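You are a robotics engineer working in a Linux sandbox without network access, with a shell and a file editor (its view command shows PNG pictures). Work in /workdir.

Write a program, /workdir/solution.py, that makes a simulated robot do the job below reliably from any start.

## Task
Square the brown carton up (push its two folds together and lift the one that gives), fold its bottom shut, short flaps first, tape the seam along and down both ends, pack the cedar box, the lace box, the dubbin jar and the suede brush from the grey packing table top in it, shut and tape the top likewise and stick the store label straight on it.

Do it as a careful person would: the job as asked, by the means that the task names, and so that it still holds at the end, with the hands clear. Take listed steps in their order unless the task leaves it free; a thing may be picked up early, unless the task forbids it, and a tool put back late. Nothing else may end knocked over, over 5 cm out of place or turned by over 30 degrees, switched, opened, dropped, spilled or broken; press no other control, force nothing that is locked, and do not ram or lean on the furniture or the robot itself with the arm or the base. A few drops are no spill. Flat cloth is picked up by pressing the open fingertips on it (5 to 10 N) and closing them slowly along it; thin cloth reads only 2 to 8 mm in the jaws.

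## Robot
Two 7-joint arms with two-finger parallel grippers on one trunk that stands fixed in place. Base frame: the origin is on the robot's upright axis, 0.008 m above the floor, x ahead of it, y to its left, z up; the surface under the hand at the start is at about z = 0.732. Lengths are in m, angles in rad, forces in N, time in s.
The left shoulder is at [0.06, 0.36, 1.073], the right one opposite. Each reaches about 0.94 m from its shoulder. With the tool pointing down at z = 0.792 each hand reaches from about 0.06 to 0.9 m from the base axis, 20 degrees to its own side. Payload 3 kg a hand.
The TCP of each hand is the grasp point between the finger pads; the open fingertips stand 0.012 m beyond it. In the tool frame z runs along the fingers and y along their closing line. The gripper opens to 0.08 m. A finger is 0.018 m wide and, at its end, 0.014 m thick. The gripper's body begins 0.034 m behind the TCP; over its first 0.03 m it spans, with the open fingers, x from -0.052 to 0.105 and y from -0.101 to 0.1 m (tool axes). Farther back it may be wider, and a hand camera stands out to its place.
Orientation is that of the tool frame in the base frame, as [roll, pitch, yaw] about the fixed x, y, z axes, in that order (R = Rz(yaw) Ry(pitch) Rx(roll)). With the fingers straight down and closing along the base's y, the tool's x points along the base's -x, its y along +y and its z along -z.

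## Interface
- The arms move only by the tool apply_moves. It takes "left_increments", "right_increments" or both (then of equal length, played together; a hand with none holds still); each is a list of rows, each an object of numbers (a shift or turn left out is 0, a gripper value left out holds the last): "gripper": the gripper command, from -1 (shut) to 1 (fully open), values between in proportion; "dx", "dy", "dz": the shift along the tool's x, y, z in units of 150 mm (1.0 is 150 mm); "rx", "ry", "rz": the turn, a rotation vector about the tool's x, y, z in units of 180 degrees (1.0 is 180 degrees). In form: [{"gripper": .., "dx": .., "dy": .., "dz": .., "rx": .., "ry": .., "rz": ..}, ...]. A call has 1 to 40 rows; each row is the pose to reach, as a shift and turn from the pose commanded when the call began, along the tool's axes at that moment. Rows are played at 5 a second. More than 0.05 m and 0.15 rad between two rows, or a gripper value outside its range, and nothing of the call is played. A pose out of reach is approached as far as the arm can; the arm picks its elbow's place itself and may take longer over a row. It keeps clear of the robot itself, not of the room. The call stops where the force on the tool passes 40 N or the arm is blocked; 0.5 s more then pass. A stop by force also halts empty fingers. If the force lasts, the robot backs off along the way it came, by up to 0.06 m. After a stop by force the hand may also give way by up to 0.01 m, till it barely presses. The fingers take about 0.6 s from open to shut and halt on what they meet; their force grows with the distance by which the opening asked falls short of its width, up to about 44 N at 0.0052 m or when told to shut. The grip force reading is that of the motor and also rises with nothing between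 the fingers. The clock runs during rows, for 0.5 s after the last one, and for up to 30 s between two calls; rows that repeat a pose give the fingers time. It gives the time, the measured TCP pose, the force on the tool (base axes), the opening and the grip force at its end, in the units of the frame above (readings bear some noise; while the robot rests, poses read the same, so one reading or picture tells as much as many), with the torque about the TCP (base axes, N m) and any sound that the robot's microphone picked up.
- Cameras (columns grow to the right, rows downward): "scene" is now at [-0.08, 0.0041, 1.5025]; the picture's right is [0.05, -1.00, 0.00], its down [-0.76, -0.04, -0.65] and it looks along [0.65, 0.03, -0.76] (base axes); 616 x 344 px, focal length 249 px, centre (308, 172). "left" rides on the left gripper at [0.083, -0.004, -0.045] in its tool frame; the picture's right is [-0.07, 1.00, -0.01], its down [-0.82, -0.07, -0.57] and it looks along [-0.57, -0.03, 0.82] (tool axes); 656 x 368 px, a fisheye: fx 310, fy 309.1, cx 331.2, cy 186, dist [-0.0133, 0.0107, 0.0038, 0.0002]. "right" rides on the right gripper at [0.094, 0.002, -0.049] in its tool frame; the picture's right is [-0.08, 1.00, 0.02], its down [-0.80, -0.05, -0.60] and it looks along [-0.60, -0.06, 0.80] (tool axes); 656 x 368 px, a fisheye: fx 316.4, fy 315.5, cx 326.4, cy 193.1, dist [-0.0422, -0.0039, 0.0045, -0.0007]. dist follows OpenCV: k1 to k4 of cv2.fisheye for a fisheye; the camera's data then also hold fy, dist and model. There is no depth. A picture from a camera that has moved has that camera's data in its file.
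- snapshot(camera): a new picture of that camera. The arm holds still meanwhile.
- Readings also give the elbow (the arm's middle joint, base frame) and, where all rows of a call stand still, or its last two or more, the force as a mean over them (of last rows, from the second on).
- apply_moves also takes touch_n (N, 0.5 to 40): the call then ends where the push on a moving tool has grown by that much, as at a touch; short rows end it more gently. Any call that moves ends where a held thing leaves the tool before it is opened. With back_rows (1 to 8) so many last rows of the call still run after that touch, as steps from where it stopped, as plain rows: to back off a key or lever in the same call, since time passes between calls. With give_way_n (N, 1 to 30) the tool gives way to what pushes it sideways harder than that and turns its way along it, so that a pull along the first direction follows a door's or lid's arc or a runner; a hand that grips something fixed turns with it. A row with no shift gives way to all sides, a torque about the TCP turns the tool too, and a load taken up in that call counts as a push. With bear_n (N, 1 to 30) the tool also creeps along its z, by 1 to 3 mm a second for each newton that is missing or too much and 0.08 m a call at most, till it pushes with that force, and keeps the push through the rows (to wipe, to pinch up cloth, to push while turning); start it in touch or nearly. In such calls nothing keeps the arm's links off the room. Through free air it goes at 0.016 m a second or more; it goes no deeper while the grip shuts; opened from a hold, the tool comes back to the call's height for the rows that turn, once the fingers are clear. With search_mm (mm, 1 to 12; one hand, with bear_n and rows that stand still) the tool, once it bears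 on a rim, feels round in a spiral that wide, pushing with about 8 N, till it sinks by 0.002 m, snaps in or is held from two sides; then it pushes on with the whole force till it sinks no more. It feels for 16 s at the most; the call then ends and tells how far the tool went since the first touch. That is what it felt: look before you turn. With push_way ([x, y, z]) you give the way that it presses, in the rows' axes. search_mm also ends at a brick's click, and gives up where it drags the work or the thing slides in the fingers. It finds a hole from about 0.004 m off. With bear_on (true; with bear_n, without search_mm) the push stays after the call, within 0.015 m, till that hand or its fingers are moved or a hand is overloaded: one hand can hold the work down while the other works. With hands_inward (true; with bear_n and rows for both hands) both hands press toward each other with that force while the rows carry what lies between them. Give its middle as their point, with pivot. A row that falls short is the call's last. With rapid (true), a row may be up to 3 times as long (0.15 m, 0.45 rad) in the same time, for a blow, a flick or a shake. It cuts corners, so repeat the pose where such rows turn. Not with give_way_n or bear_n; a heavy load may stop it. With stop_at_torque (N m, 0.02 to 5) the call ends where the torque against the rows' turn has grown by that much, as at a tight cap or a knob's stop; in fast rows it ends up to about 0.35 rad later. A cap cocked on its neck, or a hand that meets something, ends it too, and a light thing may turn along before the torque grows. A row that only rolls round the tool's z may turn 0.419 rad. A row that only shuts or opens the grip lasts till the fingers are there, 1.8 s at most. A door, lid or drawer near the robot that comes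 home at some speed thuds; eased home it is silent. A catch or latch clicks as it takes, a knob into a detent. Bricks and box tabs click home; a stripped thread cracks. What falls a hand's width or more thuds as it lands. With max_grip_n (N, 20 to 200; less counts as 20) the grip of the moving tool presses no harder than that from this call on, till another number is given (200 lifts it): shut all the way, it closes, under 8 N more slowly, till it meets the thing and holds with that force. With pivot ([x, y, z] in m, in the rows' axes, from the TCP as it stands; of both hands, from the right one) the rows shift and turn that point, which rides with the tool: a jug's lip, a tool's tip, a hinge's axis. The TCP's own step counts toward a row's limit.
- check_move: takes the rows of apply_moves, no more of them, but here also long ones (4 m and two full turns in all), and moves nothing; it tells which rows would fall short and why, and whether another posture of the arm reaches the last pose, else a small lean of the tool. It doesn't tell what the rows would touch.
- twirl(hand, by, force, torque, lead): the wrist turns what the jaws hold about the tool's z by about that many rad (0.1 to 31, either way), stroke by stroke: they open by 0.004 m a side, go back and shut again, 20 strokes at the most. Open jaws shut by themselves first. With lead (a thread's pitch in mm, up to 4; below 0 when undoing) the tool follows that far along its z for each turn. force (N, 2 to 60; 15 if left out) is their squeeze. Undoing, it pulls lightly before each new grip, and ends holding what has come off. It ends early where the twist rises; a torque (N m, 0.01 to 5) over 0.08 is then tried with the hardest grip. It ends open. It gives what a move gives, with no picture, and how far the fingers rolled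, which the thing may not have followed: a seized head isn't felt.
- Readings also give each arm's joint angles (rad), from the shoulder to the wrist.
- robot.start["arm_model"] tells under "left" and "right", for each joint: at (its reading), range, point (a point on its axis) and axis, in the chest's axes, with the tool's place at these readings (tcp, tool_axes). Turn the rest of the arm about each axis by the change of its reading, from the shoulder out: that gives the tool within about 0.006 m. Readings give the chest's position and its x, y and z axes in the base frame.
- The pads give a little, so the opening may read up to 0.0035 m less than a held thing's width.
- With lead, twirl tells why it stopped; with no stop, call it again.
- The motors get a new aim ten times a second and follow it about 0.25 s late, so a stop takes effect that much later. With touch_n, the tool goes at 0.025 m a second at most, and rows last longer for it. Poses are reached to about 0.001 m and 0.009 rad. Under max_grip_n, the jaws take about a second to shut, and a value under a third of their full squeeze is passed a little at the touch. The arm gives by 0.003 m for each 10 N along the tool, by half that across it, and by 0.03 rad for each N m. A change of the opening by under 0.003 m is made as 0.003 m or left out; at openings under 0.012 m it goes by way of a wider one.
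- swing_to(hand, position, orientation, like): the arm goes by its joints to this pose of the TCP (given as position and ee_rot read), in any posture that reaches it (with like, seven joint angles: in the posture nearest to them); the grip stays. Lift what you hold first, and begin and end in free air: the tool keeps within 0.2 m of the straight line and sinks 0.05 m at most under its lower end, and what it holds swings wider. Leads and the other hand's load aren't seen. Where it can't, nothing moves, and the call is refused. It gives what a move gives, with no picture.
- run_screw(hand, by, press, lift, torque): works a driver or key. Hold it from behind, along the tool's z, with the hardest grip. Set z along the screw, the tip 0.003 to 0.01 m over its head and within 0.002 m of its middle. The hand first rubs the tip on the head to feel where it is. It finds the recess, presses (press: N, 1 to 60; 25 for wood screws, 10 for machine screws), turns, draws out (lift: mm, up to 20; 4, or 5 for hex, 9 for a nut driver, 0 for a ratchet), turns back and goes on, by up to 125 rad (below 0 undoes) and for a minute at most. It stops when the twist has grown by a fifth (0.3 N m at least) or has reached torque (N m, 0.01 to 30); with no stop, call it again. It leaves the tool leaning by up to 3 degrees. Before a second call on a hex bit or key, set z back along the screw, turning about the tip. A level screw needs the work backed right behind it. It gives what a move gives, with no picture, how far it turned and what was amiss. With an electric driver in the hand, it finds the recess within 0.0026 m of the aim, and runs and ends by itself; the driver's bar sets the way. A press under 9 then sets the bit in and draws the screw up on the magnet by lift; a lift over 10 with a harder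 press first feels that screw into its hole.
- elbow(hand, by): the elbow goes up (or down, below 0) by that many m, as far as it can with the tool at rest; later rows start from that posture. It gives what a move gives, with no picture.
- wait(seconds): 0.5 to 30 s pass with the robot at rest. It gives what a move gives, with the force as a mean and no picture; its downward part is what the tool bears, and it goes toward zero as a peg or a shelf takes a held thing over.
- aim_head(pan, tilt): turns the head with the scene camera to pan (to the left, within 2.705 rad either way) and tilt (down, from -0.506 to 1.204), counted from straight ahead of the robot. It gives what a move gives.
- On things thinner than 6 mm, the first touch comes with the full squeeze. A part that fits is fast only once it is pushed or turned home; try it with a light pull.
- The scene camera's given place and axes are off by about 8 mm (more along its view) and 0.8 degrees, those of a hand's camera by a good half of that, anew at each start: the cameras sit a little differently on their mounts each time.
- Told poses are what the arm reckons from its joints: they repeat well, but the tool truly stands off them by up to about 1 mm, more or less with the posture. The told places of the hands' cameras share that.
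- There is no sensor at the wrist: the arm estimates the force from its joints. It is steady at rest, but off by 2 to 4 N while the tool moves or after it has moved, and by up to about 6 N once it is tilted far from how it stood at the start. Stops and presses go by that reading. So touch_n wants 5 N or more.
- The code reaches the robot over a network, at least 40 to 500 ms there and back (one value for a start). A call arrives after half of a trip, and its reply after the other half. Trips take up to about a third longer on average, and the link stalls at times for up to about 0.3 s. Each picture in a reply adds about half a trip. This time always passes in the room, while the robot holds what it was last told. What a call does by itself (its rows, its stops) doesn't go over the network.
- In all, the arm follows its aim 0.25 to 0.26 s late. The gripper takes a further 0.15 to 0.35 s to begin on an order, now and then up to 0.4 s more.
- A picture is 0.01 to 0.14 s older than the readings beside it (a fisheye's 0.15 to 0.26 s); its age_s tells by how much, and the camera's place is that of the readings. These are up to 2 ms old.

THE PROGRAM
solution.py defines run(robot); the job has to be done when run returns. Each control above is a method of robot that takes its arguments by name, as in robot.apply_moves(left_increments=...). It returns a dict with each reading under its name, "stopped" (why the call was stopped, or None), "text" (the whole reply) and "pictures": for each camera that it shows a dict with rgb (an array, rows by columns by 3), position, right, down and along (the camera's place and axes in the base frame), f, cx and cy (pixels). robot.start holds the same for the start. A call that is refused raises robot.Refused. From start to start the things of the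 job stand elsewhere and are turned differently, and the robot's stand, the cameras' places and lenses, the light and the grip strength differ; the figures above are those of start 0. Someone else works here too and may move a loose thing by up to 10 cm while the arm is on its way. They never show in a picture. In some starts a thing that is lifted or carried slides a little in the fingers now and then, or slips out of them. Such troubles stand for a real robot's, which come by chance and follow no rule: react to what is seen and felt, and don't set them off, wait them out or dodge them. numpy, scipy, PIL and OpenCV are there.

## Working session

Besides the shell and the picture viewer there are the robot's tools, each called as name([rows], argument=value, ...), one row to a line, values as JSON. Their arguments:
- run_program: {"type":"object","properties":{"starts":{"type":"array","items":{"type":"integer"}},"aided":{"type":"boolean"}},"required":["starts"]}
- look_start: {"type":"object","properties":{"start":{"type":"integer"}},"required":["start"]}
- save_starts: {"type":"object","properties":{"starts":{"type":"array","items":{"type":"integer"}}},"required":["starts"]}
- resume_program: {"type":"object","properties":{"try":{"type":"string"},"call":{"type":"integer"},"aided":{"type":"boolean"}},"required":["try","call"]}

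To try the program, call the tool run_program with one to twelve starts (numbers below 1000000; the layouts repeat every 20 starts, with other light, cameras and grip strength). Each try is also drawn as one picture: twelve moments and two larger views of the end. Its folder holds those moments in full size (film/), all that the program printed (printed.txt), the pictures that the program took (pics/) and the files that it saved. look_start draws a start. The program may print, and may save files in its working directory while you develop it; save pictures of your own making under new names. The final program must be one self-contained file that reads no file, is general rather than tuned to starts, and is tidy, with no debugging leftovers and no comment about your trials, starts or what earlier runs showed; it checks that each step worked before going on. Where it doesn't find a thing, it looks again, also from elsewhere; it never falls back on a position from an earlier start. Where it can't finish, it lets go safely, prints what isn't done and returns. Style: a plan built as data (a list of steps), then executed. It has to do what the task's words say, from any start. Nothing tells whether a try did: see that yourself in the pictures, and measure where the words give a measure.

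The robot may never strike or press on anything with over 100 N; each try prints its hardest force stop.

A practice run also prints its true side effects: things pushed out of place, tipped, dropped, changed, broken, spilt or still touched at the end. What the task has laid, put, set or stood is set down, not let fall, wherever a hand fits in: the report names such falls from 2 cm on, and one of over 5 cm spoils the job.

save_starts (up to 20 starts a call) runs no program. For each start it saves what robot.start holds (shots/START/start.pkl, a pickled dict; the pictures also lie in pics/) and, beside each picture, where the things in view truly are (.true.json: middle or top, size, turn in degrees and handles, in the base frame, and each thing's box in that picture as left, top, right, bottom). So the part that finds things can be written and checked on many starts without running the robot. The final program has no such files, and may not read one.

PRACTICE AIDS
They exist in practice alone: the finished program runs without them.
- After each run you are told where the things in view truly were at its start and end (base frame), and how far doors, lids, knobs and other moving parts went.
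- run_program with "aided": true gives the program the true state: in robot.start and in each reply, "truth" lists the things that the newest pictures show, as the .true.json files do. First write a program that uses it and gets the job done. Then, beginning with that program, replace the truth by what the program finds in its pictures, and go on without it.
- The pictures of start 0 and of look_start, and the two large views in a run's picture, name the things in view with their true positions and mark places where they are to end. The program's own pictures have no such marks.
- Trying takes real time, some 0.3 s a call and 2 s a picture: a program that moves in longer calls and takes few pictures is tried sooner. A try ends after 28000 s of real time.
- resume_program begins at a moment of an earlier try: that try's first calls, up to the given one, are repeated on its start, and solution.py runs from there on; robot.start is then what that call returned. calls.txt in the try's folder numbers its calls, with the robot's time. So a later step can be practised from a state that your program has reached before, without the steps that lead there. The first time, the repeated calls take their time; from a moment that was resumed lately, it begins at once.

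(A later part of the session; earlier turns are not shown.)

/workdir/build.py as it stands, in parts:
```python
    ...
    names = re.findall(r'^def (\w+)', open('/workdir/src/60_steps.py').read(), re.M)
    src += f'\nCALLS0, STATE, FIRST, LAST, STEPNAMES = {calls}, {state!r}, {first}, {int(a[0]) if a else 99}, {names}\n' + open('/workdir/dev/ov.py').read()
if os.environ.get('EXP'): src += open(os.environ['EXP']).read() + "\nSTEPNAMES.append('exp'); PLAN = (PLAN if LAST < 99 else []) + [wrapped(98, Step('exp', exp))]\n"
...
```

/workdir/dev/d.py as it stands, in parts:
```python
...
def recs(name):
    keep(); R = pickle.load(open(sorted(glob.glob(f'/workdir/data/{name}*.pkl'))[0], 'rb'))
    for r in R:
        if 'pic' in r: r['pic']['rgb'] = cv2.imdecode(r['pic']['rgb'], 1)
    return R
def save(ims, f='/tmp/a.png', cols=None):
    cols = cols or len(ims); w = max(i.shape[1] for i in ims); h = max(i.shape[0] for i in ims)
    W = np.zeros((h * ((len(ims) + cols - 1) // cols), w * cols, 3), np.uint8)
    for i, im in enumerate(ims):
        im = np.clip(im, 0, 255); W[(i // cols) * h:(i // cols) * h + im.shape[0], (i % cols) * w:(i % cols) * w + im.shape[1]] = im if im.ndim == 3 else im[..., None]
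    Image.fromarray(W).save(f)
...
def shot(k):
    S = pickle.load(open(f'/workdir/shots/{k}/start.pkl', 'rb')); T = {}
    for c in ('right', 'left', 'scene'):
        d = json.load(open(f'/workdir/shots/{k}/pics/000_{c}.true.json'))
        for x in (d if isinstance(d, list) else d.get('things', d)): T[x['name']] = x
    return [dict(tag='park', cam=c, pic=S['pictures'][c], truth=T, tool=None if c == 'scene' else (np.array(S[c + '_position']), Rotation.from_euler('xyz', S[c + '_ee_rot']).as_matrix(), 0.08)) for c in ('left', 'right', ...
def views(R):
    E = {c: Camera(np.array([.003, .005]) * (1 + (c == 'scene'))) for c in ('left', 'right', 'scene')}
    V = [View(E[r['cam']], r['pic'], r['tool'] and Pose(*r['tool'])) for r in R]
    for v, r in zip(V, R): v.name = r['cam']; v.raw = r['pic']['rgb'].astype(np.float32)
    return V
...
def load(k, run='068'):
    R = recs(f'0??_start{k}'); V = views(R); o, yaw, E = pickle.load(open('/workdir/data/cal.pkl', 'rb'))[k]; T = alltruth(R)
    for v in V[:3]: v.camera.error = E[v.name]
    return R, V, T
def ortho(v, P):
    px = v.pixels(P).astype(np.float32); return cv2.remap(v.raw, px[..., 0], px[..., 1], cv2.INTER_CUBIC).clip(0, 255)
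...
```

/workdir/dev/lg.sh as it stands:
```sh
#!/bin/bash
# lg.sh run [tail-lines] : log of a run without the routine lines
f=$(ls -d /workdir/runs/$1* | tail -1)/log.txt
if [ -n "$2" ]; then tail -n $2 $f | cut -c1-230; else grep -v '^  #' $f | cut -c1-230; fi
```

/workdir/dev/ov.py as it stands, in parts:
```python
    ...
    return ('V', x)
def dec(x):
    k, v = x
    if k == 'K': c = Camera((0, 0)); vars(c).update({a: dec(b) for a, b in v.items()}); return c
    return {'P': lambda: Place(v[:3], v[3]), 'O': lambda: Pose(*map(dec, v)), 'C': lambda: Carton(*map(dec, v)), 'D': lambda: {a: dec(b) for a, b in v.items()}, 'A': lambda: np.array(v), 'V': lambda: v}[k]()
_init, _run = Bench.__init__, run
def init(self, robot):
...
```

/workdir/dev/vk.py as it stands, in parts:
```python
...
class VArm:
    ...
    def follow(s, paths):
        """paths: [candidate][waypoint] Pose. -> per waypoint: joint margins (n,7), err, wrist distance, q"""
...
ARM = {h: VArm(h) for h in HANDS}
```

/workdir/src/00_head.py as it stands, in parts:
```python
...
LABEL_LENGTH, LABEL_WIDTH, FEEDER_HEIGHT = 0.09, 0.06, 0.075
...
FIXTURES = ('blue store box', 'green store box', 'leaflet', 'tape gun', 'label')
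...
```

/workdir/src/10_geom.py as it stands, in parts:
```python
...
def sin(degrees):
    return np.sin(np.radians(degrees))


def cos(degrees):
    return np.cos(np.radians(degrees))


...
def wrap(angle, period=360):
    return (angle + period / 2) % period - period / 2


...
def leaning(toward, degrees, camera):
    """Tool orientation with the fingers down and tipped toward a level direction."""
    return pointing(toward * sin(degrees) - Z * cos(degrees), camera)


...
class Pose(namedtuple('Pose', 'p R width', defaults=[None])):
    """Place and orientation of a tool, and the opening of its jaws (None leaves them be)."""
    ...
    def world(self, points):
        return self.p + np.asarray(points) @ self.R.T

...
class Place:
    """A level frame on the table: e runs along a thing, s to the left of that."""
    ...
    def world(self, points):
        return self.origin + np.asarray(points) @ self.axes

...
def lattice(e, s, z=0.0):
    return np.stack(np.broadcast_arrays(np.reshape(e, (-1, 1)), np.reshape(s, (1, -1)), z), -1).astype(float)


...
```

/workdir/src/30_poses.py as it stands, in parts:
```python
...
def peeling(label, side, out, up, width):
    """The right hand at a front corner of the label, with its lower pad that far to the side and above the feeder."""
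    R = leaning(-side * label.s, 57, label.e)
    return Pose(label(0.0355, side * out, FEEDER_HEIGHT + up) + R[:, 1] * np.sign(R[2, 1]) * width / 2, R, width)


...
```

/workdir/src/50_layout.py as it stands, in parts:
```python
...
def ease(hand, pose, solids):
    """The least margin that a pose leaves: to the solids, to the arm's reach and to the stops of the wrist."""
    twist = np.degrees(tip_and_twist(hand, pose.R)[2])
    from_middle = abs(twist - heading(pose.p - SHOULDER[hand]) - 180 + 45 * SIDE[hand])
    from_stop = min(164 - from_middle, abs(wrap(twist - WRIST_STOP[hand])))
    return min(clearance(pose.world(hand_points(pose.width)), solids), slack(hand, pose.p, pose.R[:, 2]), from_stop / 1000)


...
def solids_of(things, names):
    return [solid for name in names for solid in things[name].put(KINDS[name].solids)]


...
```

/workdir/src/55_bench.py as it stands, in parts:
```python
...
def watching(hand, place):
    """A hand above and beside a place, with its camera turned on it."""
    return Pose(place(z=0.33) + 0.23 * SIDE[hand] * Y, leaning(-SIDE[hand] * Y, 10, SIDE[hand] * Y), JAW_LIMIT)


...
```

```bash
cd /workdir
for k in 110 111 112 113 114 115 116 117 118 119; do echo "== $k"; dev/lg.sh 075_start$k | grep -E '^FIND|^STEP (1|2|11) ' | awk '{printf "%s; ", $0} END {print ""}' | sed -e 's/FIND //g' -e 's/  */ /g' | python3 -c "
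import sys,re
for it in sys.stdin.read().split('; '):
    m=re.findall(r'\[([^\]]*)\]',it)
    if len(m)==3:
        e=[float(x) for x in m[2].split()]
        if max(map(abs,e))>5: print('   ',it)
    elif 'STEP' not in it and it.strip(): print('   ',it)
"; done; dev/lg.sh 075_start116 | head -20;  dev/lg.sh 075_start119 | sed -n '/STEP 3/,/STEP 6/p'
```

```text
== 110
    lace box [ 0.755 0.181 64.962] [0.78 0.75] [-3. -6.]
== 111
== 112
== 113
    suede brush [ 0.466 0.323 11.07 ] [0.73 0.6 ] [12. 2.]
== 114
== 115
== 116
== 117
== 118
    lace box [ 0.664 0.572 78.084] [0.76 0.53] [-7. -1.]
== 119
    dubbin jar [ 0.619 -0.65 -14.302] [0.51 0.19] [-103. -958.]
STEP 0 find the things @0
FIND tape gun [ 0.637 -0.219 -5.594] [2.75 0.81] [-1.  0.]
FIND label [   0.608   -0.448 -133.068] [3.15 0.98] [-1.  1.]
FIND suede brush [  0.429   0.329 -64.025] [0.99 0.84] [1. 0.]
FIND cedar box [ 0.597  0.357 86.206] [0.81 0.78] [0. 0.]
FIND lace box [  0.707   0.281 -54.406] [0.68 0.69] [ 0. -0.]
FIND dubbin jar [0.386 0.533 6.123] [0.82 0.91] [1. 2.]
STEP 1 make room on the table @15
FIND lace box [  0.709   0.281 -54.457] [0.8  0.85] [2. 0.]
FIND lace box [  0.71    0.281 -54.637] [0.77 0.86] [3. 0.]
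STEP 2 slide the flat carton clear @28
STEP 3 square the carton up @40
FAIL Blocked('stopped in row 15 (right hand): the force on the tool passed its limit at 42 N (the readings are from after the stop); the commanded pose is now the measured one') [1719, 1308, 340, 331]
STEP 3 square the carton up @56
FAIL Blocked('stopped in row 14 (right hand): the force on the tool passed its limit at 43 N (the readings are from after the stop); the commanded pose is now the measured one') [1719, 1308, 340, 331]
STEP 3 square the carton up @72
FAIL Blocked('stopped in row 14 (right hand): the force on the tool passed its limit at 42 N (the readings are from after the stop); the commanded pose is now the measured one') [1719, 1308, 340, 331]
STEP 3 square the carton up @65
CARTON seen [0.476 0.017] [-91.   45.2] agr 0.89 | true  lw=44
STEP 4 stand it bottom up @92
CARTON seen [0.476 0.016] [-90.7  44.4] agr 0.91 | true [0.474 0.016 0.788] bw=136 lw=44 rw=44
FAIL Blocked('out of reach') [1719, 1340, 336, 331]
STEP 4 stand it bottom up @107
CARTON seen [0.479 0.008] [-90.1  55.5] agr 0.95 | true [0.478 0.008 0.796] front [0.478, 0.051, 0.733] yaw -90.0 tilt 0 bw=125 lw=55 rw=55
CARTON seen [0.515 0.043] [-89.9  68.6  -0.4  -3.6  -0.6  -2.5] agr 0.73 | true [0.513 0.044 0.858] front [0.441, 0.07, 0.858] yaw -90.0 tilt 90 bw=111 lw=69 rw=69
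STEP 5 fold the short bottom flaps @122
CARTON seen [0.515 0.043] [-89.9  68.3  -0.7  -3.9  -0.9  -1.3] agr 0.72 | true [0.513 0.044 0.858] front [0.441, 0.07, 0.858] yaw -90.0 tilt 90 bw=111 lw=69 rw=69
CARTON seen [0.517 0.035] [-90.4  86.9  -0.3  55.3   2.8  62.3] agr 0.77 | true [0.514 0.035 0.858] front [0.438, 0.038, 0.858] yaw -90.0 tilt 90 bw=93 lbf=62 lw=87 rbf=56 rw=87
STEP 6 turn the seam toward the robot @133
```

View /workdir/runs/075_start116/film.png

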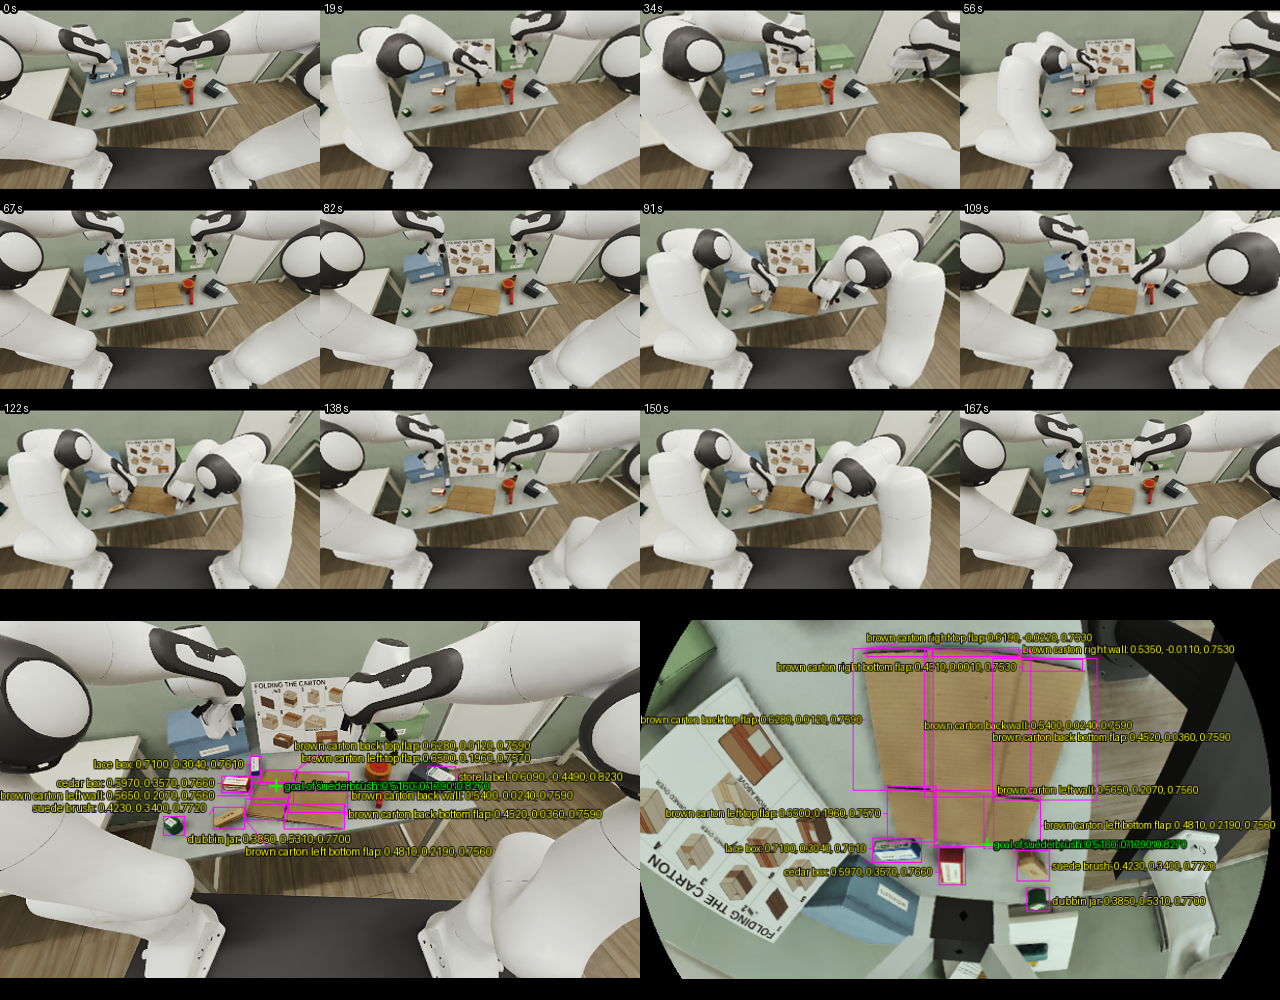

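```bash
cd /workdir && cat > dev/k10.py <<'E'
exec(open('dev/d.py').read()); exec(open('dev/vk.py').read())
def peel(label, side, g, out, up, width):
    d = -side * label.s * cos(g) - label.e * sin(g)
    R = leaning(d, 57, side * np.cross(Z, d))
    return Pose(label(0.0355, side * 0.026, FEEDER_HEIGHT + up) - out * d + R[:, 1] * np.sign(R[2, 1]) * width / 2, R, width)
for k in range(20):
    T = shot(k)[0]['truth']
    if 'store label' not in T: T = shot(k + 40)[0]['truth']
    if 'store label' not in T: print(k, 'none'); continue
    t = T['store label']; L = Place([*t['centre'][:2], t['centre'][2] - 0.075], t['yaw'] - 90)
    opts = [(s, g) for s in (1, -1) for g in (-20, 0, 20, 40, 60)]
    paths = [[watching('right', Place((0.55, 0.08, .74), 0)), Pose(L(0.08, 0, 0.2), leaning(-L.e, 20, L.e)), peel(L, s, g, 0.034, 0.1, 0.02), peel(L, s, g, 0.034, 0, 0.02), peel(L, s, g, 0, 0, 0.02), peel(L, s, g, -0.006, 0.14, 0)] for s, g in opts]
    M, E, W, Q = ARM['right'].follow(paths)
    print(k, L.values[[0, 1]], round(wrap(L.yaw - 180)), f'hov {M[0,1].min():.2f}/{W[0,1]:.2f}', ' '.join(f"{'X' if E[i].max() > .002 else ''}{M[i].min(0).argmin()+1}:{M[i].min():.1f}/{W[i].max()*100:.0f}" + (' |' if i == 4 else '') for i in range(len(opts))))
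E
python3 dev/k10.py
```

```text
0 [ 0.503 -0.375] -7 hov 0.00/0.44 4:0.0/48 4:0.0/48 4:0.0/48 X4:0.0/48 X4:0.0/48 | 4:0.0/50 4:0.0/48 4:0.0/48 4:0.0/48 X4:0.0/48
1 [ 0.676 -0.384] 28 hov 0.63/0.45 2:0.3/72 4:0.6/68 4:0.6/62 4:0.6/56 4:0.6/51 | 4:0.6/52 4:0.6/48 6:0.3/48 X6:0.0/48 X5:0.0/48
2 [ 0.419 -0.533] -7 hov 0.00/0.43 X4:0.0/50 X4:0.0/48 X4:0.0/48 X4:0.0/48 X4:0.0/48 | X4:0.0/48 X4:0.0/48 X4:0.0/48 X4:0.0/48 X4:0.0/48
3 [ 0.671 -0.254] 14 hov 0.56/0.46 4:0.6/64 4:0.6/59 4:0.6/53 4:0.6/49 4:0.6/48 | 4:0.6/61 4:0.6/55 4:0.6/50 4:0.5/48 4:0.5/48
4 [ 0.487 -0.475] -14 hov 0.00/0.44 4:0.0/49 4:0.0/48 4:0.0/48 X4:0.0/48 X4:0.0/48 | 4:0.0/48 4:0.0/48 4:0.0/48 X4:0.0/48 X4:0.0/48
5 [ 0.446 -0.568] -10 hov 0.02/0.44 4:0.0/53 4:0.0/49 4:0.0/48 4:0.0/48 4:0.0/48 | 4:0.0/48 4:0.0/48 X4:0.0/48 X4:0.0/48 X4:0.0/48
6 [ 0.635 -0.396] 44 hov 0.60/0.45 2:0.3/72 4:0.6/69 4:0.6/65 4:0.6/59 4:0.6/53 | 4:0.5/48 4:0.5/48 X6:0.0/48 X5:0.0/48 X7:0.0/48
7 [ 0.693 -0.465] -2 hov 0.62/0.46 4:0.6/68 4:0.6/62 4:0.6/56 4:0.6/52 4:0.6/49 | 4:0.6/62 4:0.6/56 4:0.6/51 4:0.6/50 X6:0.0/48
8 [ 0.522 -0.356] -11 hov 0.07/0.45 4:0.1/48 4:0.1/48 4:0.1/48 4:0.0/48 X4:0.0/48 | 4:0.1/53 4:0.1/48 4:0.1/48 4:0.1/48 4:0.1/48
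9 [ 0.467 -0.526] -31 hov 0.00/0.45 4:0.0/48 4:0.0/48 X4:0.0/48 X4:0.0/48 X4:0.0/48 | 4:0.0/50 4:0.0/48 4:0.0/48 4:0.0/48 4:0.0/48
10 [ 0.571 -0.542] -7 hov 0.32/0.45 4:0.3/61 4:0.3/55 4:0.3/50 4:0.3/48 4:0.3/48 | 4:0.3/52 4:0.3/48 4:0.3/48 4:0.3/48 X6:0.0/48
11 [ 0.523 -0.374] -26 hov 0.13/0.45 4:0.1/48 4:0.1/48 4:0.0/48 X4:0.0/48 X4:0.0/48 | 4:0.1/56 4:0.1/52 4:0.1/48 4:0.1/48 4:0.1/48
12 [ 0.863 -0.385] 17 hov 0.87/0.58 X4:0.2/72 X2:0.2/72 X2:0.2/72 2:0.6/68 2:0.8/64 | 2:0.2/72 2:0.6/66 2:0.5/61 6:0.4/58 6:0.0/58
13 [ 0.644 -0.357] 17 hov 0.48/0.45 4:0.5/65 4:0.5/60 4:0.5/54 4:0.5/49 4:0.5/48 | 4:0.5/54 4:0.5/48 4:0.4/48 4:0.4/48 X6:0.0/48
14 [ 0.383 -0.528] -28 hov 0.00/0.44 X4:0.0/48 X4:0.0/48 X4:0.0/48 X4:0.0/48 X1:0.0/48 | X4:0.0/48 X4:0.0/48 X4:0.0/48 X4:0.0/48 X1:0.0/48
15 [ 0.51  -0.435] -5 hov 0.04/0.44 4:0.0/51 4:0.0/48 4:0.0/48 4:0.0/48 4:0.0/48 | 4:0.0/48 4:0.0/48 4:0.0/48 4:0.0/48 X4:0.0/48
16 [ 0.609 -0.449] 47 hov 0.58/0.45 2:0.5/71 4:0.6/69 4:0.6/66 4:0.6/60 4:0.6/55 | 4:0.5/48 4:0.4/48 X5:0.0/48 X7:0.0/48 X7:0.0/48
17 [ 0.609 -0.397] 40 hov 0.51/0.45 4:0.5/69 4:0.5/66 4:0.5/61 4:0.5/56 4:0.5/50 | 4:0.4/48 4:0.4/48 X6:0.0/48 X5:0.0/48 X7:0.0/48
18 [ 0.725 -0.202] 47 hov 0.83/0.49 X4:0.2/72 X4:0.1/72 2:0.6/69 2:0.8/63 4:0.8/58 | 4:0.8/56 2:0.7/51 6:0.3/49 X6:0.0/49 X7:0.0/51
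19 [ 0.46  -0.544] -7 hov 0.02/0.43 4:0.0/53 4:0.0/49 4:0.0/48 4:0.0/48 4:0.0/48 | 4:0.0/48 4:0.0/48 X4:0.0/48 X4:0.0/48 X4:0.0/48
```

```bash
cd /workdir && cat >> dev/d.py <<'E'
def state(run, step):
    src = open('/workdir/dev/ov.py').read(); exec(src[src.index('def dec(x)'):src.index('_init, _run')], globals())
    return dec(pickle.load(open(glob.glob(f'/workdir/runs/{run}*/states.pkl')[0], 'rb'))[step][1])
E
cat > /tmp/q.py <<'E'
exec(open('dev/d.py').read())
W = pickle.load(open('data/world.pkl','rb')); print(type(W), list(W)[:3], type(list(W.values())[0]), list(W.values())[0])
for k in range(110,120):
    th=state(f'075_start{k}',1)['things']; L=th['label']
    print(k, L.values.round(2), [[round(float(ease('right', peeling(L, s, 0.06, -0.003, 0.02), solids_of(th,[n]))),3) for n in FIXTURES if n!='label'] for s in (1,-1)])
E
python3 /tmp/q.py | cut -c1-600
```

```text
<class 'dict'> [100, 101, 102] <class 'dict'> {'table': array([ 0.328 ,  0.0645,  0.732 , -4.123 ]), 'blue store box': array([  0.945 ,   0.4391,   0.732 , -11.9019]), 'green store box': array([ 0.8481, -0.3921,  0.732 , -8.4577]), 'leaflet': array([ 0.8198,  0.0391,  0.732 , -4.4296]), 'tape gun': array([ 0.5607, -0.2214,  0.7319, -8.594 ]), 'label': array([  0.5019,  -0.3736,   0.732 , 172.9321]), 'suede brush': array([  0.4179,   0.4257,   0.732 , -82.4284]), 'cedar box': array([ 0.541 ,  0.4164,  0.7322, 70.103 ]), 'lace box': array([ 0.7247,  0.3232,  0.7322, 44.9487]), 'dubbin jar': arra
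110 [  0.57  -0.54   0.74 172.53] [[0.118, 0.118, 0.118, 0.118], [0.118, 0.118, 0.118, -0.01]]
111 [  0.52  -0.37   0.74 155.74] [[0.101, 0.101, 0.101, 0.101], [0.088, 0.088, 0.088, -0.046]]
112 [   0.86   -0.38    0.74 -162.56] [[-0.091, -0.091, -0.091, -0.091], [0.064, 0.064, 0.064, -0.038]]
113 [   0.64   -0.36    0.74 -162.11] [[0.121, 0.113, 0.121, 0.121], [0.132, 0.132, 0.132, -0.032]]
114 [  0.38  -0.53   0.74 151.88] [[0.097, 0.097, 0.097, 0.097], [0.097, 0.097, 0.097, 0.022]]
115 [   0.51   -0.43    0.74 -184.92] [[0.12, 0.12, 0.12, 0.12], [0.116, 0.116, 0.116, -0.014]]
116 [   0.61   -0.45    0.75 -133.07] [[0.021, 0.021, 0.021, 0.021], [0.111, 0.111, 0.111, 0.086]]
117 [   0.61   -0.4     0.74 -140.36] [[0.061, 0.061, 0.061, 0.061], [0.128, 0.128, 0.128, 0.018]]
118 [   0.73   -0.2     0.73 -132.28] [[-0.039, -0.039, -0.039, -0.039], [0.151, 0.151, 0.151, 0.065]]
119 [   0.46   -0.54    0.73 -186.65] [[0.118, 0.118, 0.118, 0.118], [0.118, 0.118, 0.118, -0.018]]
```

```bash
cd /workdir && cat runs/07[0-5]*/log.txt | grep '^FIND' | python3 -c "
import sys,re,collections
D=collections.defaultdict(list)
for l in sys.stdin:
    m=re.findall(r'\[([^\]]*)\]',l); n=l[5:].split('[')[0]
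    if len(m)>=2: D[n].append(tuple(map(float,m[1].split())))
    else: print(l)
for n,v in D.items(): print(n,len(v),'score',sorted(x[0] for x in v)[:5],'agr',sorted(x[1] for x in v)[:5])
"; for k in 110 112; do dev/lg.sh 075_start$k | sed -n '/STEP 3/,/STEP 18/p' | grep -v FIND | sed -e 's/  */ /g' -e 's/front \[[^]]*\]//' -e 's/CARTON seen/C/' | cut -c1-170 | awk '!s[$0]++' | head -70; done
```

```text
tape gun  29 score [2.46, 2.7, 2.73, 2.75, 2.75] agr [0.52, 0.56, 0.58, 0.61, 0.62]
label  14 score [3.0, 3.04, 3.13, 3.15, 3.16] agr [0.85, 0.87, 0.89, 0.91, 0.94]
suede brush  29 score [0.7, 0.73, 0.89, 0.93, 0.95] agr [0.6, 0.64, 0.65, 0.67, 0.69]
cedar box  21 score [0.65, 0.66, 0.7, 0.7, 0.72] agr [0.43, 0.66, 0.73, 0.77, 0.77]
lace box  37 score [0.53, 0.54, 0.63, 0.66, 0.67] agr [0.4, 0.49, 0.49, 0.53, 0.6]
dubbin jar  31 score [0.51, 0.68, 0.76, 0.79, 0.8] agr [0.19, 0.57, 0.62, 0.63, 0.64]
STEP 3 square the carton up @53
C [0.581 0.061] [-66.3 53.6] agr 0.93 | true [0.581 0.062 0.805]  yaw -67.0 tilt 0 bw=126 lw=54 rw=54
STEP 4 stand it bottom up @72
C [0.581 0.061] [-66.4 53.7] agr 0.87 | true [0.581 0.062 0.805]  yaw -67.0 tilt 0 bw=126 lw=54 rw=54
C [0.561 0.054] [-90.1 68. -0.7 -0.3 0.6 0.8] agr 0.82 | true [0.56 0.055 0.867]  yaw -90.0 tilt 90 bw=112 lw=68 rw=68
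STEP 5 fold the short bottom flaps @87
C [0.561 0.054] [-90.2 68. -0.4 -0.3 0.6 0.5] agr 0.83 | true [0.56 0.055 0.867]  yaw -90.0 tilt 90 bw=112 lw=68 rw=68
C [0.562 0.056] [-88.9 87.5 -0.4 60.6 0.7 53.1] agr 0.82 | true [0.562 0.056 0.867]  yaw -89.0 tilt 90 bw=93 lbf=57 lw=87 rbf=60 rw=87
STEP 6 turn the seam toward the robot @98
C [0.568 0.068] [ 0.2 85.9 -0.3 61.1 -0. 53.6] agr 0.75 | true [0.569 0.069 0.867]  yaw 0.0 tilt 90 bw=93 lbf=57 lw=87 rbf=60 rw=87
STEP 7 fold the long bottom flaps @109
C [0.564 0.056] [ 0.3 86.6 53.8 90. 44.1 90. ] agr 0.77 | true [0.566 0.058 0.867]  yaw 0.0 tilt 90 bbf=45 bw=92 fbf=52 lbf=89 lw=88 rbf=89 rw=88
STEP 8 tape the bottom @123
C [0.564 0.056] [ 0.3 86.6 53.8 90. 44.9 90. ] agr 0.78 | true [0.566 0.058 0.867]  yaw 0.0 tilt 90 bbf=45 bw=92 fbf=52 lbf=89 lw=88 rbf=89 rw=88
ROLL 88 [139.814 0.728 -55.41 ] give [-0.186 0.728 -0.41 ]
GUN in hand [-0.05 0.018 0.011] tilt 90
ROLL 88 [125.411 -0.225 -54.932] give [ 8.411 -0.225 0.068]
ROLL 88 [106.57 2.288 15.204] give [0.07 2.288 4.704]
ROLL 88 [20.093 1.801 15.278] give [0.093 1.801 5.778]
GUN in hand [-0.049 0.017 0.011] tilt 90
ROLL 40 [-105.224 1.145 12.791] give [4.276 1.145 7.291]
ROLL 35 [-132.774 0.84 -3.86 ] give [-0.774 0.84 1.14 ]
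ROLL 35 [-125.833 1.427 -7.082] give [-5.833 1.427 -2.082]
ROLL 35 [-125.495 1.964 -51.457] give [-5.495 1.964 -1.457]
ROLL 45 [-145.129 1.705 30.525] give [0.871 1.705 0.525]
ROLL 80 [50.537 -0.221 70.31 ] give [ 0.537 -0.221 0.31 ]
GUN in hand [-0.054 0.017 0.01 ] tilt 88
C [0.567 0.055] [ 1. 87.8 90. 90. 90. 90. ] agr 0.74 | true [0.567 0.057 0.867]  yaw 1.0 tilt 90 bbf=90 bw=93 fbf=90 lbf=90 lw=87 rbf=90 rw=87
STEP 9 turn the carton over @175
C [0.568 0.072] [-2.1 91.8 1.6 0.6 1.9 -0.5] agr 0.88 | true [0.569 0.072 0.793]  yaw 178.0 tilt 90 bbf=90 bw=92 fbf=90 lbf=90 lw=88 rw=88
STEP 10 bend the long top flaps out @192
FAIL Blocked('out of reach') [1719, 1501, 340, 331]
STEP 10 bend the long top flaps out @198
C [0.567 0.072] [ -2.3 92.5 -50. 1.1 -50.4 -0.7] agr 0.91 | true [0.567 0.072 0.793]  yaw 178.0 tilt 90 bbf=90 btf=-50 bw=92 fbf=90 ftf=-49 lw=88 rw=88
STEP 11 pack the suede brush @205
C [0.568 0.073] [ -2.3 91.9 -50.5 1.8 -47.8 -1.3] agr 0.94 | true [0.567 0.072 0.793]  yaw 178.0 tilt 90 bbf=90 btf=-50 bw=92 ftf=-49 lbf=90 lw=88 rw=88
STEP 12 pack the cedar box @222
C [0.568 0.073] [ -2.3 92.1 -50.9 1.8 -47.9 -1.4] agr 0.95 | true [0.567 0.072 0.793]  yaw 178.0 tilt 90 btf=-50 bw=92 ftf=-49 lw=88 rw=88
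STEP 13 pack the lace box @240
C [0.568 0.073] [ -2.3 91.9 -50.5 1.8 -47.6 -1.8] agr 0.95 | true [0.567 0.072 0.793]  yaw 178.0 tilt 90 btf=-50 bw=92 ftf=-49 lw=88 rw=88
STEP 14 pack the dubbin jar @258
FAIL Slipped('the left hand is empty') [1719, 1511, 1091, 323, 363]
STEP 14 pack the dubbin jar @273
C [0.573 0.073] [ -2.3 92. -50.5 1.9 -47.5 -1.5] agr 0.95 | true [0.572 0.071 0.793]  yaw 178.0 tilt 90 bbf=90 btf=-50 bw=92 ftf=-49 lbf=90 lw=88 rbf=90 rw=88
STEP 15 fold the short top flaps @290
C [0.572 0.072] [ -2.3 92.3 -50. 1.1 -50.3 -0.6] agr 0.93 | true [0.572 0.071 0.793]  yaw 178.0 tilt 90 bbf=90 btf=-50 bw=92 fbf=90 ftf=-49 lbf=90 lw=88 rw=88
C [0.572 0.071] [ -1.9 91.9 -49.9 61.1 -50.3 60. ] agr 0.92 | true [0.573 0.071 0.793]  yaw 178.0 tilt 90 bbf=90 btf=-50 bw=92 fbf=90 ftf=-49 lbf=90 ltf=59 lw=88 rtf=57 r
STEP 16 fold the long top flaps @301
FAIL Blocked('out of reach') [1719, 1399, 336, 331]
STEP 16 fold the long top flaps @313
STEP 16 fold the long top flaps @325
STEP 3 square the carton up @41
C [0.63 0.075] [-75.4 53.6] agr 0.93 | true [0.631 0.075 0.806]  yaw -75.0 tilt 0 bw=126 lw=54 rw=54
STEP 4 stand it bottom up @60
C [0.63 0.075] [-75.4 53.4] agr 0.92 | true [0.631 0.075 0.806]  yaw -75.0 tilt 0 bw=126 lw=54 rw=54
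C [0.592 0.074] [-86.1 66.8 -0.1 0.2 0.2 2.8] agr 0.85 | true [0.592 0.074 0.868]  yaw -86.0 tilt 90 bw=112 lw=68 rw=68
STEP 5 fold the short bottom flaps @75
C [0.592 0.074] [-86.2 66.7 -0.4 0.4 0.9 1.6] agr 0.85 | true [0.592 0.074 0.868]  yaw -86.0 tilt 90 bw=112 lw=68 rw=68
C [0.593 0.08 ] [-84.3 86.7 0.5 60.8 1.8 57.4] agr 0.81 | true [0.592 0.08 0.868]  yaw -84.0 tilt 90 bw=93 lbf=56 lw=87 rbf=60 rw=87
STEP 6 turn the seam toward the robot @86
C [0.598 0.089] [ 3.5 86.9 0.3 60.9 -1.1 57.4] agr 0.81 | true [0.599 0.09 0.868]  yaw 4.0 tilt 90 bw=93 lbf=55 lw=87 rbf=60 rw=87
STEP 7 fold the long bottom flaps @97
C [0.593 0.078] [ 3.7 88.9 59.2 90. 44.4 90. ] agr 0.87 | true [0.594 0.076 0.868]  yaw 4.0 tilt 90 bbf=43 bw=92 fbf=52 ftf=2 lbf=89 lw=88 rbf=88 rw=88
STEP 8 tape the bottom @111
C [0.593 0.078] [ 3.6 88.8 59.5 90. 44.6 90. ] agr 0.87 | true [0.594 0.076 0.868]  yaw 4.0 tilt 90 bbf=43 bw=92 fbf=52 ftf=2 lbf=89 lw=88 rbf=88 rw=88
ROLL 88 [140.582 -0.22 -54.005] give [ 0.582 -0.22 0.995]
GUN in hand [-0.049 0.017 0.004] tilt 90
ROLL 88 [124.603 -1.151 -54.843] give [ 7.603 -1.151 0.157]
ROLL 88 [111.374 -0.233 13.817] give [ 4.874 -0.233 3.317]
ROLL 88 [20.919 1.285 14.539] give [0.919 1.285 5.039]
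GUN in hand [-0.048 0.017 0.004] tilt 90
ROLL 40 [-107.451 1.106 8.522] give [2.049 1.106 3.022]
ROLL 35 [-133.123 -0.348 -4.594] give [-1.123 -0.348 0.406]
ROLL 35 [-123.791 -0.069 -7.451] give [-3.791 -0.069 -2.451]
ROLL 35 [-122.629 0.268 -50.912] give [-2.629 0.268 -0.912]
ROLL 45 [-145.283 0.37 31.43 ] give [0.717 0.37 1.43 ]
ROLL 80 [49.902 0.545 70.826] give [-0.098 0.545 0.826]
GUN in hand [-0.049 0.017 0.003] tilt 90
C [0.596 0.074] [ 4.6 87.3 90.1 90. 90.1 90. ] agr 0.78 | true [0.595 0.072 0.868]  yaw 5.0 tilt 90 bbf=90 bw=93 fbf=90 lbf=90 lw=87 rbf=90 rw=87
STEP 9 turn the carton over @164
C [0.597 0.09 ] [ 3.2 91.6 1.4 0.3 -1.2 0.3] agr 0.83 | true [0.599 0.091 0.794]  yaw -177.0 tilt 90 bbf=90 bw=92 fbf=90 lbf=90 lw=88 rw=88
STEP 10 bend the long top flaps out @181
C [0.597 0.091] [ 3.4 92.4 -49.3 0.4 -48.9 -0.2] agr 0.83 | true [0.597 0.091 0.794]  yaw -177.0 tilt 90 bbf=90 btf=-49 bw=92 fbf=90 ftf=-49 lw=88 rbf=90 rw=88
STEP 11 pack the suede brush @188
C [0.598 0.092] [ 3.3 92.6 -51.1 1.9 -50. -1.5] agr 0.91 | true [0.597 0.091 0.794]  yaw -177.0 tilt 90 btf=-49 bw=92 ftf=-49 lbf=90 lw=88 rbf=90 rw=88
STEP 12 pack the cedar box @205
C [0.598 0.092] [ 3.4 92.6 -50.9 1.6 -49.4 -1.2] agr 0.91 | true [0.597 0.09 0.794]  yaw -177.0 tilt 90 btf=-49 ftf=-49 lw=88 rbf=90 rw=88
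STEP 13 pack the lace box @223
C [0.598 0.092] [ 3.4 92.4 -50.9 1.9 -49.5 -0.9] agr 0.92 | true [0.597 0.091 0.794]  yaw -177.0 tilt 90 bbf=90 btf=-49 bw=92 ftf=-49 lbf=90 lw=88 rw=88
STEP 14 pack the dubbin jar @241
C [0.602 0.091] [ 3.3 92.3 -50.8 2.3 -49.5 -0.7] agr 0.92 | true [0.601 0.09 0.794]  yaw -177.0 tilt 90 bbf=90 btf=-49 bw=92 ftf=-49 lbf=90 lw=88 rbf=90 rw=88
STEP 15 fold the short top flaps @259
C [0.601 0.09 ] [ 3.2 92.2 -48.8 0.3 -48.9 -0.5] agr 0.81 | true [0.601 0.09 0.794]  yaw -177.0 tilt 90 bbf=90 btf=-49 bw=92 fbf=90 ftf=-49 lw=88 rbf=90 rw=88
C [0.6 0.091] [ 3.6 92.6 -48.9 65. -49. 65.1] agr 0.86 | true [0.601 0.091 0.794]  yaw -176.0 tilt 90 bbf=90 btf=-49 bw=92 fbf=90 ftf=-49 lbf=90 ltf=56 lw=88 rtf=57 rw=88
STEP 16 fold the long top flaps @270
C [0.601 0.09 ] [ 3.4 92.8 49.2 90. 43.8 90. ] agr 0.84 | true [0.603 0.09 0.794]  yaw -176.0 tilt 90 bbf=90 btf=42 bw=92 ftf=49 lbf=90 ltf=89 lw=88 rbf=90 rtf=88 rw=88
STEP 17 tape the top @284
C [0.601 0.09 ] [ 3.6 92.6 49.2 90. 43.6 90. ] agr 0.83 | true [0.603 0.09 0.794]  yaw -176.0 tilt 90 btf=42 bw=92 ftf=49 ltf=89 lw=88 rtf=88 rw=88
ROLL 88 [140.352 -0.442 -54.916] give [ 0.352 -0.442 0.084]
GUN in hand [-0.048 0.017 0.004] tilt 89
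ROLL 88 [123.736 -1.567 -55.389] give [ 6.736 -1.567 -0.389]
ROLL 88 [109.93 -0.406 12.404] give [ 3.43 -0.406 1.904]
ROLL 88 [18.996 0.883 12.553] give [-1.004 0.883 3.053]
ROLL 40 [-107.442 -0.737 9.658] give [ 2.058 -0.737 4.158]
ROLL 35 [-132.483 -1.187 -4.594] give [-0.483 -1.187 0.406]
ROLL 35 [-124.352 -0.7 -6.361] give [-4.352 -0.7 -1.361]
ROLL 35 [-123.598 -1.172 -51.298] give [-3.598 -1.172 -1.298]
ROLL 45 [-147.335 -0.588 30.931] give [-1.335 -0.588 0.931]
ROLL 80 [51.231 -0.07 69.197] give [ 1.231 -0.07 -0.803]
C [0.604 0.088] [ 3.9 92.8 90.1 90. 90. 90. ] agr 0.81 | true [0.603 0.089 0.794]  yaw -176.0 tilt 90 btf=90 bw=92 ftf=90 ltf=90 lw=88 rtf=90 rw=88
STEP 18 stick the label on @337
```

```bash
cd /workdir && cat > /tmp/q.py <<'E'
exec(open('dev/d.py').read())
ims=[]
for k,tag in ((110,8),(112,8),(112,17),(119,8)):
    R=[r for r in recs(f'075_start{k}') if r['tag']==tag][-3:]; V=views(R); st=state(f'075_start{k}',tag+1); c=st['carton']
    for v in V:
        v.camera.error=st['cameras'][v.name].error
        ims.append(ortho(v, c.face.world(lattice(np.arange(.13,-.13,-.001),np.arange(.09,-.09,-.001)))))
    P=np.stack(np.broadcast_arrays(-0.1135,np.arange(.09,-.09,-.001)[None],np.arange(.02,-.12,-.001)[:,None]),-1)
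    ims.append(ortho(V[2], c.face.world(P)))
save(ims,cols=8)
E
python3 /tmp/q.py
```

```text
(no output)
```

View /tmp/a.png

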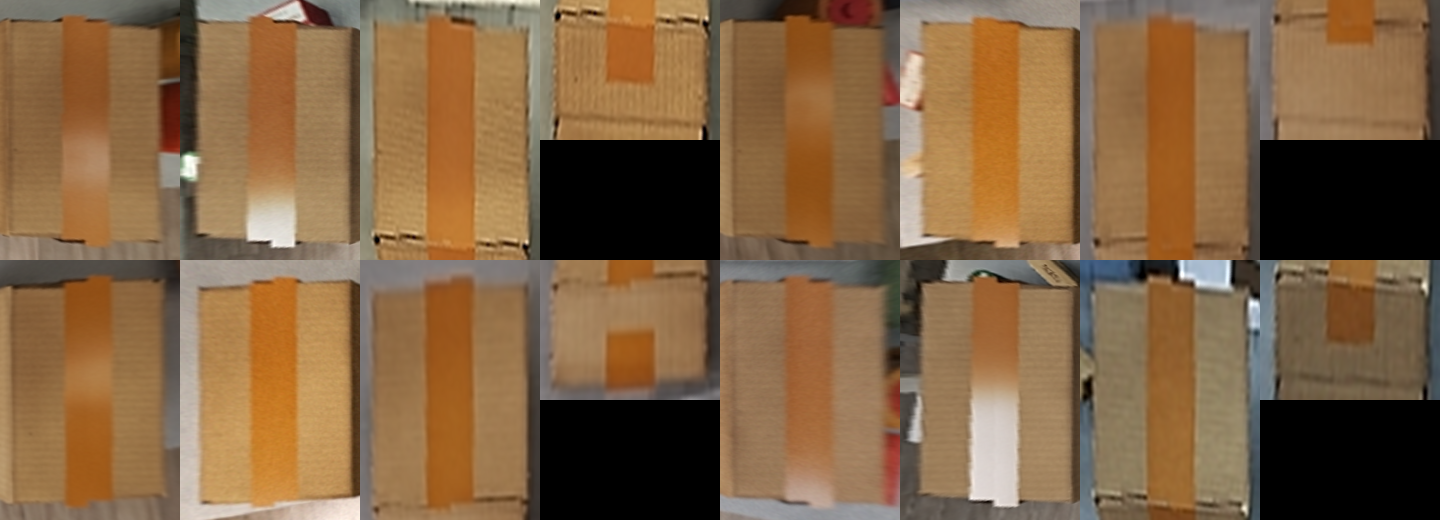

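```bash
cd /workdir && for a in "110 8" "112 8" "112 17" "119 8"; do set -- $a; echo "== $a"; sed -n "/^STEP $2 /,/^STEP $(($2+1)) /p" runs/075_start$1/log.txt | grep -B1 '^ROLL' | grep -v '^--' | paste - - | sed -n 2,8p | sed -e 's/  */ /g' -e 's/l \[[^]]*\]//' -e 's/r\* \[[^]]*\]//' | cut -c1-170; done; grep -h "grasp" runs/075_start112/printed.txt | head -2
```

```text
== 110 8
 #146 t296 L1458  F[-4 1 15] w34.7  F[ 8 -2 2] w22.0 	ROLL 88 [125.411 -0.225 -54.932] give [ 8.411 -0.225 0.068]
 #147 t300 L1459  F[-3 1 15] w34.7  F[ 2 -2 9] w22.0 heard: rip, rip	ROLL 88 [106.57 2.288 15.204] give [0.07 2.288 4.704]
 #148 t302 L1460  F[-3 0 15] w34.7  F[ 4 -2 13] w22.0 heard: rip, rip	ROLL 88 [20.093 1.801 15.278] give [0.093 1.801 5.778]
 #153 t313 L1465  F[-2 2 1] w35.3  F[ 3 -3 12] w22.0 heard: rip, rip, rip, rip	ROLL 40 [-105.224 1.145 12.791] give [4.276 1.145 7.291]
 #157 t324 L1469  F[-4 3 14] w60.2  F[ 3 -3 2] w22.0 	ROLL 35 [-132.774 0.84 -3.86 ] give [-0.774 0.84 1.14 ]
 #158 t326 L1470  F[-2 2 13] w60.2  F[-2 -3 2] w22.0 heard: rip	ROLL 35 [-125.833 1.427 -7.082] give [-5.833 1.427 -2.082]
 #159 t328 L1471  F[-2 2 15] w60.2  F[-4 -2 3] w22.0 heard: rip	ROLL 35 [-125.495 1.964 -51.457] give [-5.495 1.964 -1.457]
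== 112 8
 #135 t271 L1458  F[ 1 1 14] w34.2  F[ 2 2 -6] w22.1 	ROLL 88 [124.603 -1.151 -54.843] give [ 7.603 -1.151 0.157]
 #136 t275 L1459  F[ 2 0 14] w34.4  F[2 2 1] w22.2 heard: rip, rip	ROLL 88 [111.374 -0.233 13.817] give [ 4.874 -0.233 3.317]
 #137 t278 L1460  F[ 2 0 14] w34.4  F[0 2 4] w22.1 heard: rip, rip	ROLL 88 [20.919 1.285 14.539] give [0.919 1.285 5.039]
 #142 t288 L1465  F[1 0 0] w35.4  F[-3 1 1] w22.4 heard: rip, rip, rip, rip, rip	ROLL 40 [-107.451 1.106 8.522] give [2.049 1.106 3.022]
 #146 t300 L1469  F[-2 0 14] w60.5  F[-2 1 -6] w22.1 	ROLL 35 [-133.123 -0.348 -4.594] give [-1.123 -0.348 0.406]
 #147 t301 L1470  F[ 0 0 13] w60.5  F[-7 1 -6] w22.1 heard: rip	ROLL 35 [-123.791 -0.069 -7.451] give [-3.791 -0.069 -2.451]
 #148 t303 L1471  F[ 0 0 13] w60.5  F[-6 2 -6] w22.2 	ROLL 35 [-122.629 0.268 -50.912] give [-2.629 0.268 -0.912]
== 112 17
 #308 t634 L1458  F[-1 0 13] w34.4  F[ 2 3 -6] w22.2 heard: rip	ROLL 88 [123.736 -1.567 -55.389] give [ 6.736 -1.567 -0.389]
 #309 t638 L1459  F[ 0 0 12] w34.4  F[0 1 1] w22.2 heard: snap, rip, rip	ROLL 88 [109.93 -0.406 12.404] give [ 3.43 -0.406 1.904]
 #310 t640 L1460  F[-1 0 14] w34.6  F[0 1 3] w22.1 heard: rip, rip	ROLL 88 [18.996 0.883 12.553] give [-1.004 0.883 3.053]
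 #315 t651 L1465  F[0 0 0] w35.0  F[-3 1 2] w22.1 heard: rip, rip, rip	ROLL 40 [-107.442 -0.737 9.658] give [ 2.058 -0.737 4.158]
 #319 t662 L1469  F[-4 0 14] w60.2  F[-3 2 -6] w22.1 	ROLL 35 [-132.483 -1.187 -4.594] give [-0.483 -1.187 0.406]
 #320 t664 L1470  F[-2 0 13] w60.2  F[-6 0 -5] w22.1 	ROLL 35 [-124.352 -0.7 -6.361] give [-4.352 -0.7 -1.361]
 #321 t666 L1471  F[-2 0 14] w60.2  F[-4 0 -5] w22.1 	ROLL 35 [-123.598 -1.172 -51.298] give [-3.598 -1.172 -1.298]
== 119 8
 #181 t318 L1458  F[-1 0 15] w34.3  F[ 6 3 -1] w21.8 	ROLL 88 [122.291 -0.371 -55.741] give [ 5.291 -0.371 -0.741]
 #182 t321 L1459  F[-1 0 15] w34.3  F[6 2 3] w22.2 heard: rip, rip	ROLL 88 [111.622 0.435 12.39 ] give [5.122 0.435 1.89 ]
 #183 t323 L1460  F[ 0 0 14] w34.3  F[ 3 2 10] w21.8 heard: rip, rip	ROLL 88 [18.806 1.493 14.169] give [-1.194 1.493 4.669]
 #188 t333 L1465  F[0 0 2] w35.1  F[0 1 5] w22.2 heard: rip, rip, rip, rip	ROLL 40 [-106.948 0.08 9.789] give [2.552 0.08 4.289]
 #192 t344 L1469  F[-3 -2 14] w60.1  F[ 2 1 -2] w21.8 	ROLL 35 [-134.214 0.107 -5.779] give [-2.214 0.107 -0.779]
 #193 t346 L1470  F[ 0 0 14] w60.1  F[-4 2 -2] w22.2 heard: rip	ROLL 35 [-126.79 1.074 -8.047] give [-6.79 1.074 -3.047]
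 #194 t348 L1471  F[ 1 0 14] w60.1  F[-3 1 -2] w22.2 heard: rip	ROLL 35 [-125.959 0.652 -52.348] give [-5.959 0.652 -2.348]
```

```bash
cd /workdir && grep -h -o 'heard.*' runs/07*/log.txt | sort | uniq -c; for f in runs/072_start104 runs/075_start110 runs/075_start112 runs/075_start119; do echo $f; grep heard $f/log.txt | awk '{printf "%s %s ", $1, $3; for(i=1;i<=NF;i++) if($i=="heard:"){for(j=i+1;j<=NF;j++) printf "%s", $j}; printf "; "} END {print ""}'; done; grep -l snap runs/0[2-6]*/printed.txt
```

```text
     10 heard: rip
     10 heard: rip, rip
      1 heard: rip, rip, rip
      3 heard: rip, rip, rip, rip
      2 heard: rip, rip, rip, rip, rip
      1 heard: rip, snap, rip
      6 heard: snap
      2 heard: snap, rip, rip
runs/072_start104
#135 L1458 rip,rip; #136 L1459 rip,rip; #141 L1464 rip,rip,rip,rip,rip; #146 L1469 rip; #147 L1470 rip; #151 L1475 snap; #309 L1457 rip; #310 L1458 snap,rip,rip; #311 L1459 rip,rip; #316 L1464 rip,rip,rip,rip; #321 L1469 rip; #322 L1470 rip,snap,rip; #326 L1475 snap; 
runs/075_start110
#147 L1459 rip,rip; #148 L1460 rip,rip; #153 L1465 rip,rip,rip,rip; #158 L1470 rip; #159 L1471 rip; #163 L1476 snap; 
runs/075_start112
#136 L1459 rip,rip; #137 L1460 rip,rip; #142 L1465 rip,rip,rip,rip,rip; #147 L1470 rip; #152 L1476 snap; #308 L1458 rip; #309 L1459 snap,rip,rip; #310 L1460 rip,rip; #315 L1465 rip,rip,rip; #325 L1476 snap; 
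runs/075_start119
#182 L1459 rip,rip; #183 L1460 rip,rip; #188 L1465 rip,rip,rip,rip; #193 L1470 rip; #194 L1471 rip; #198 L1476 snap; 
```

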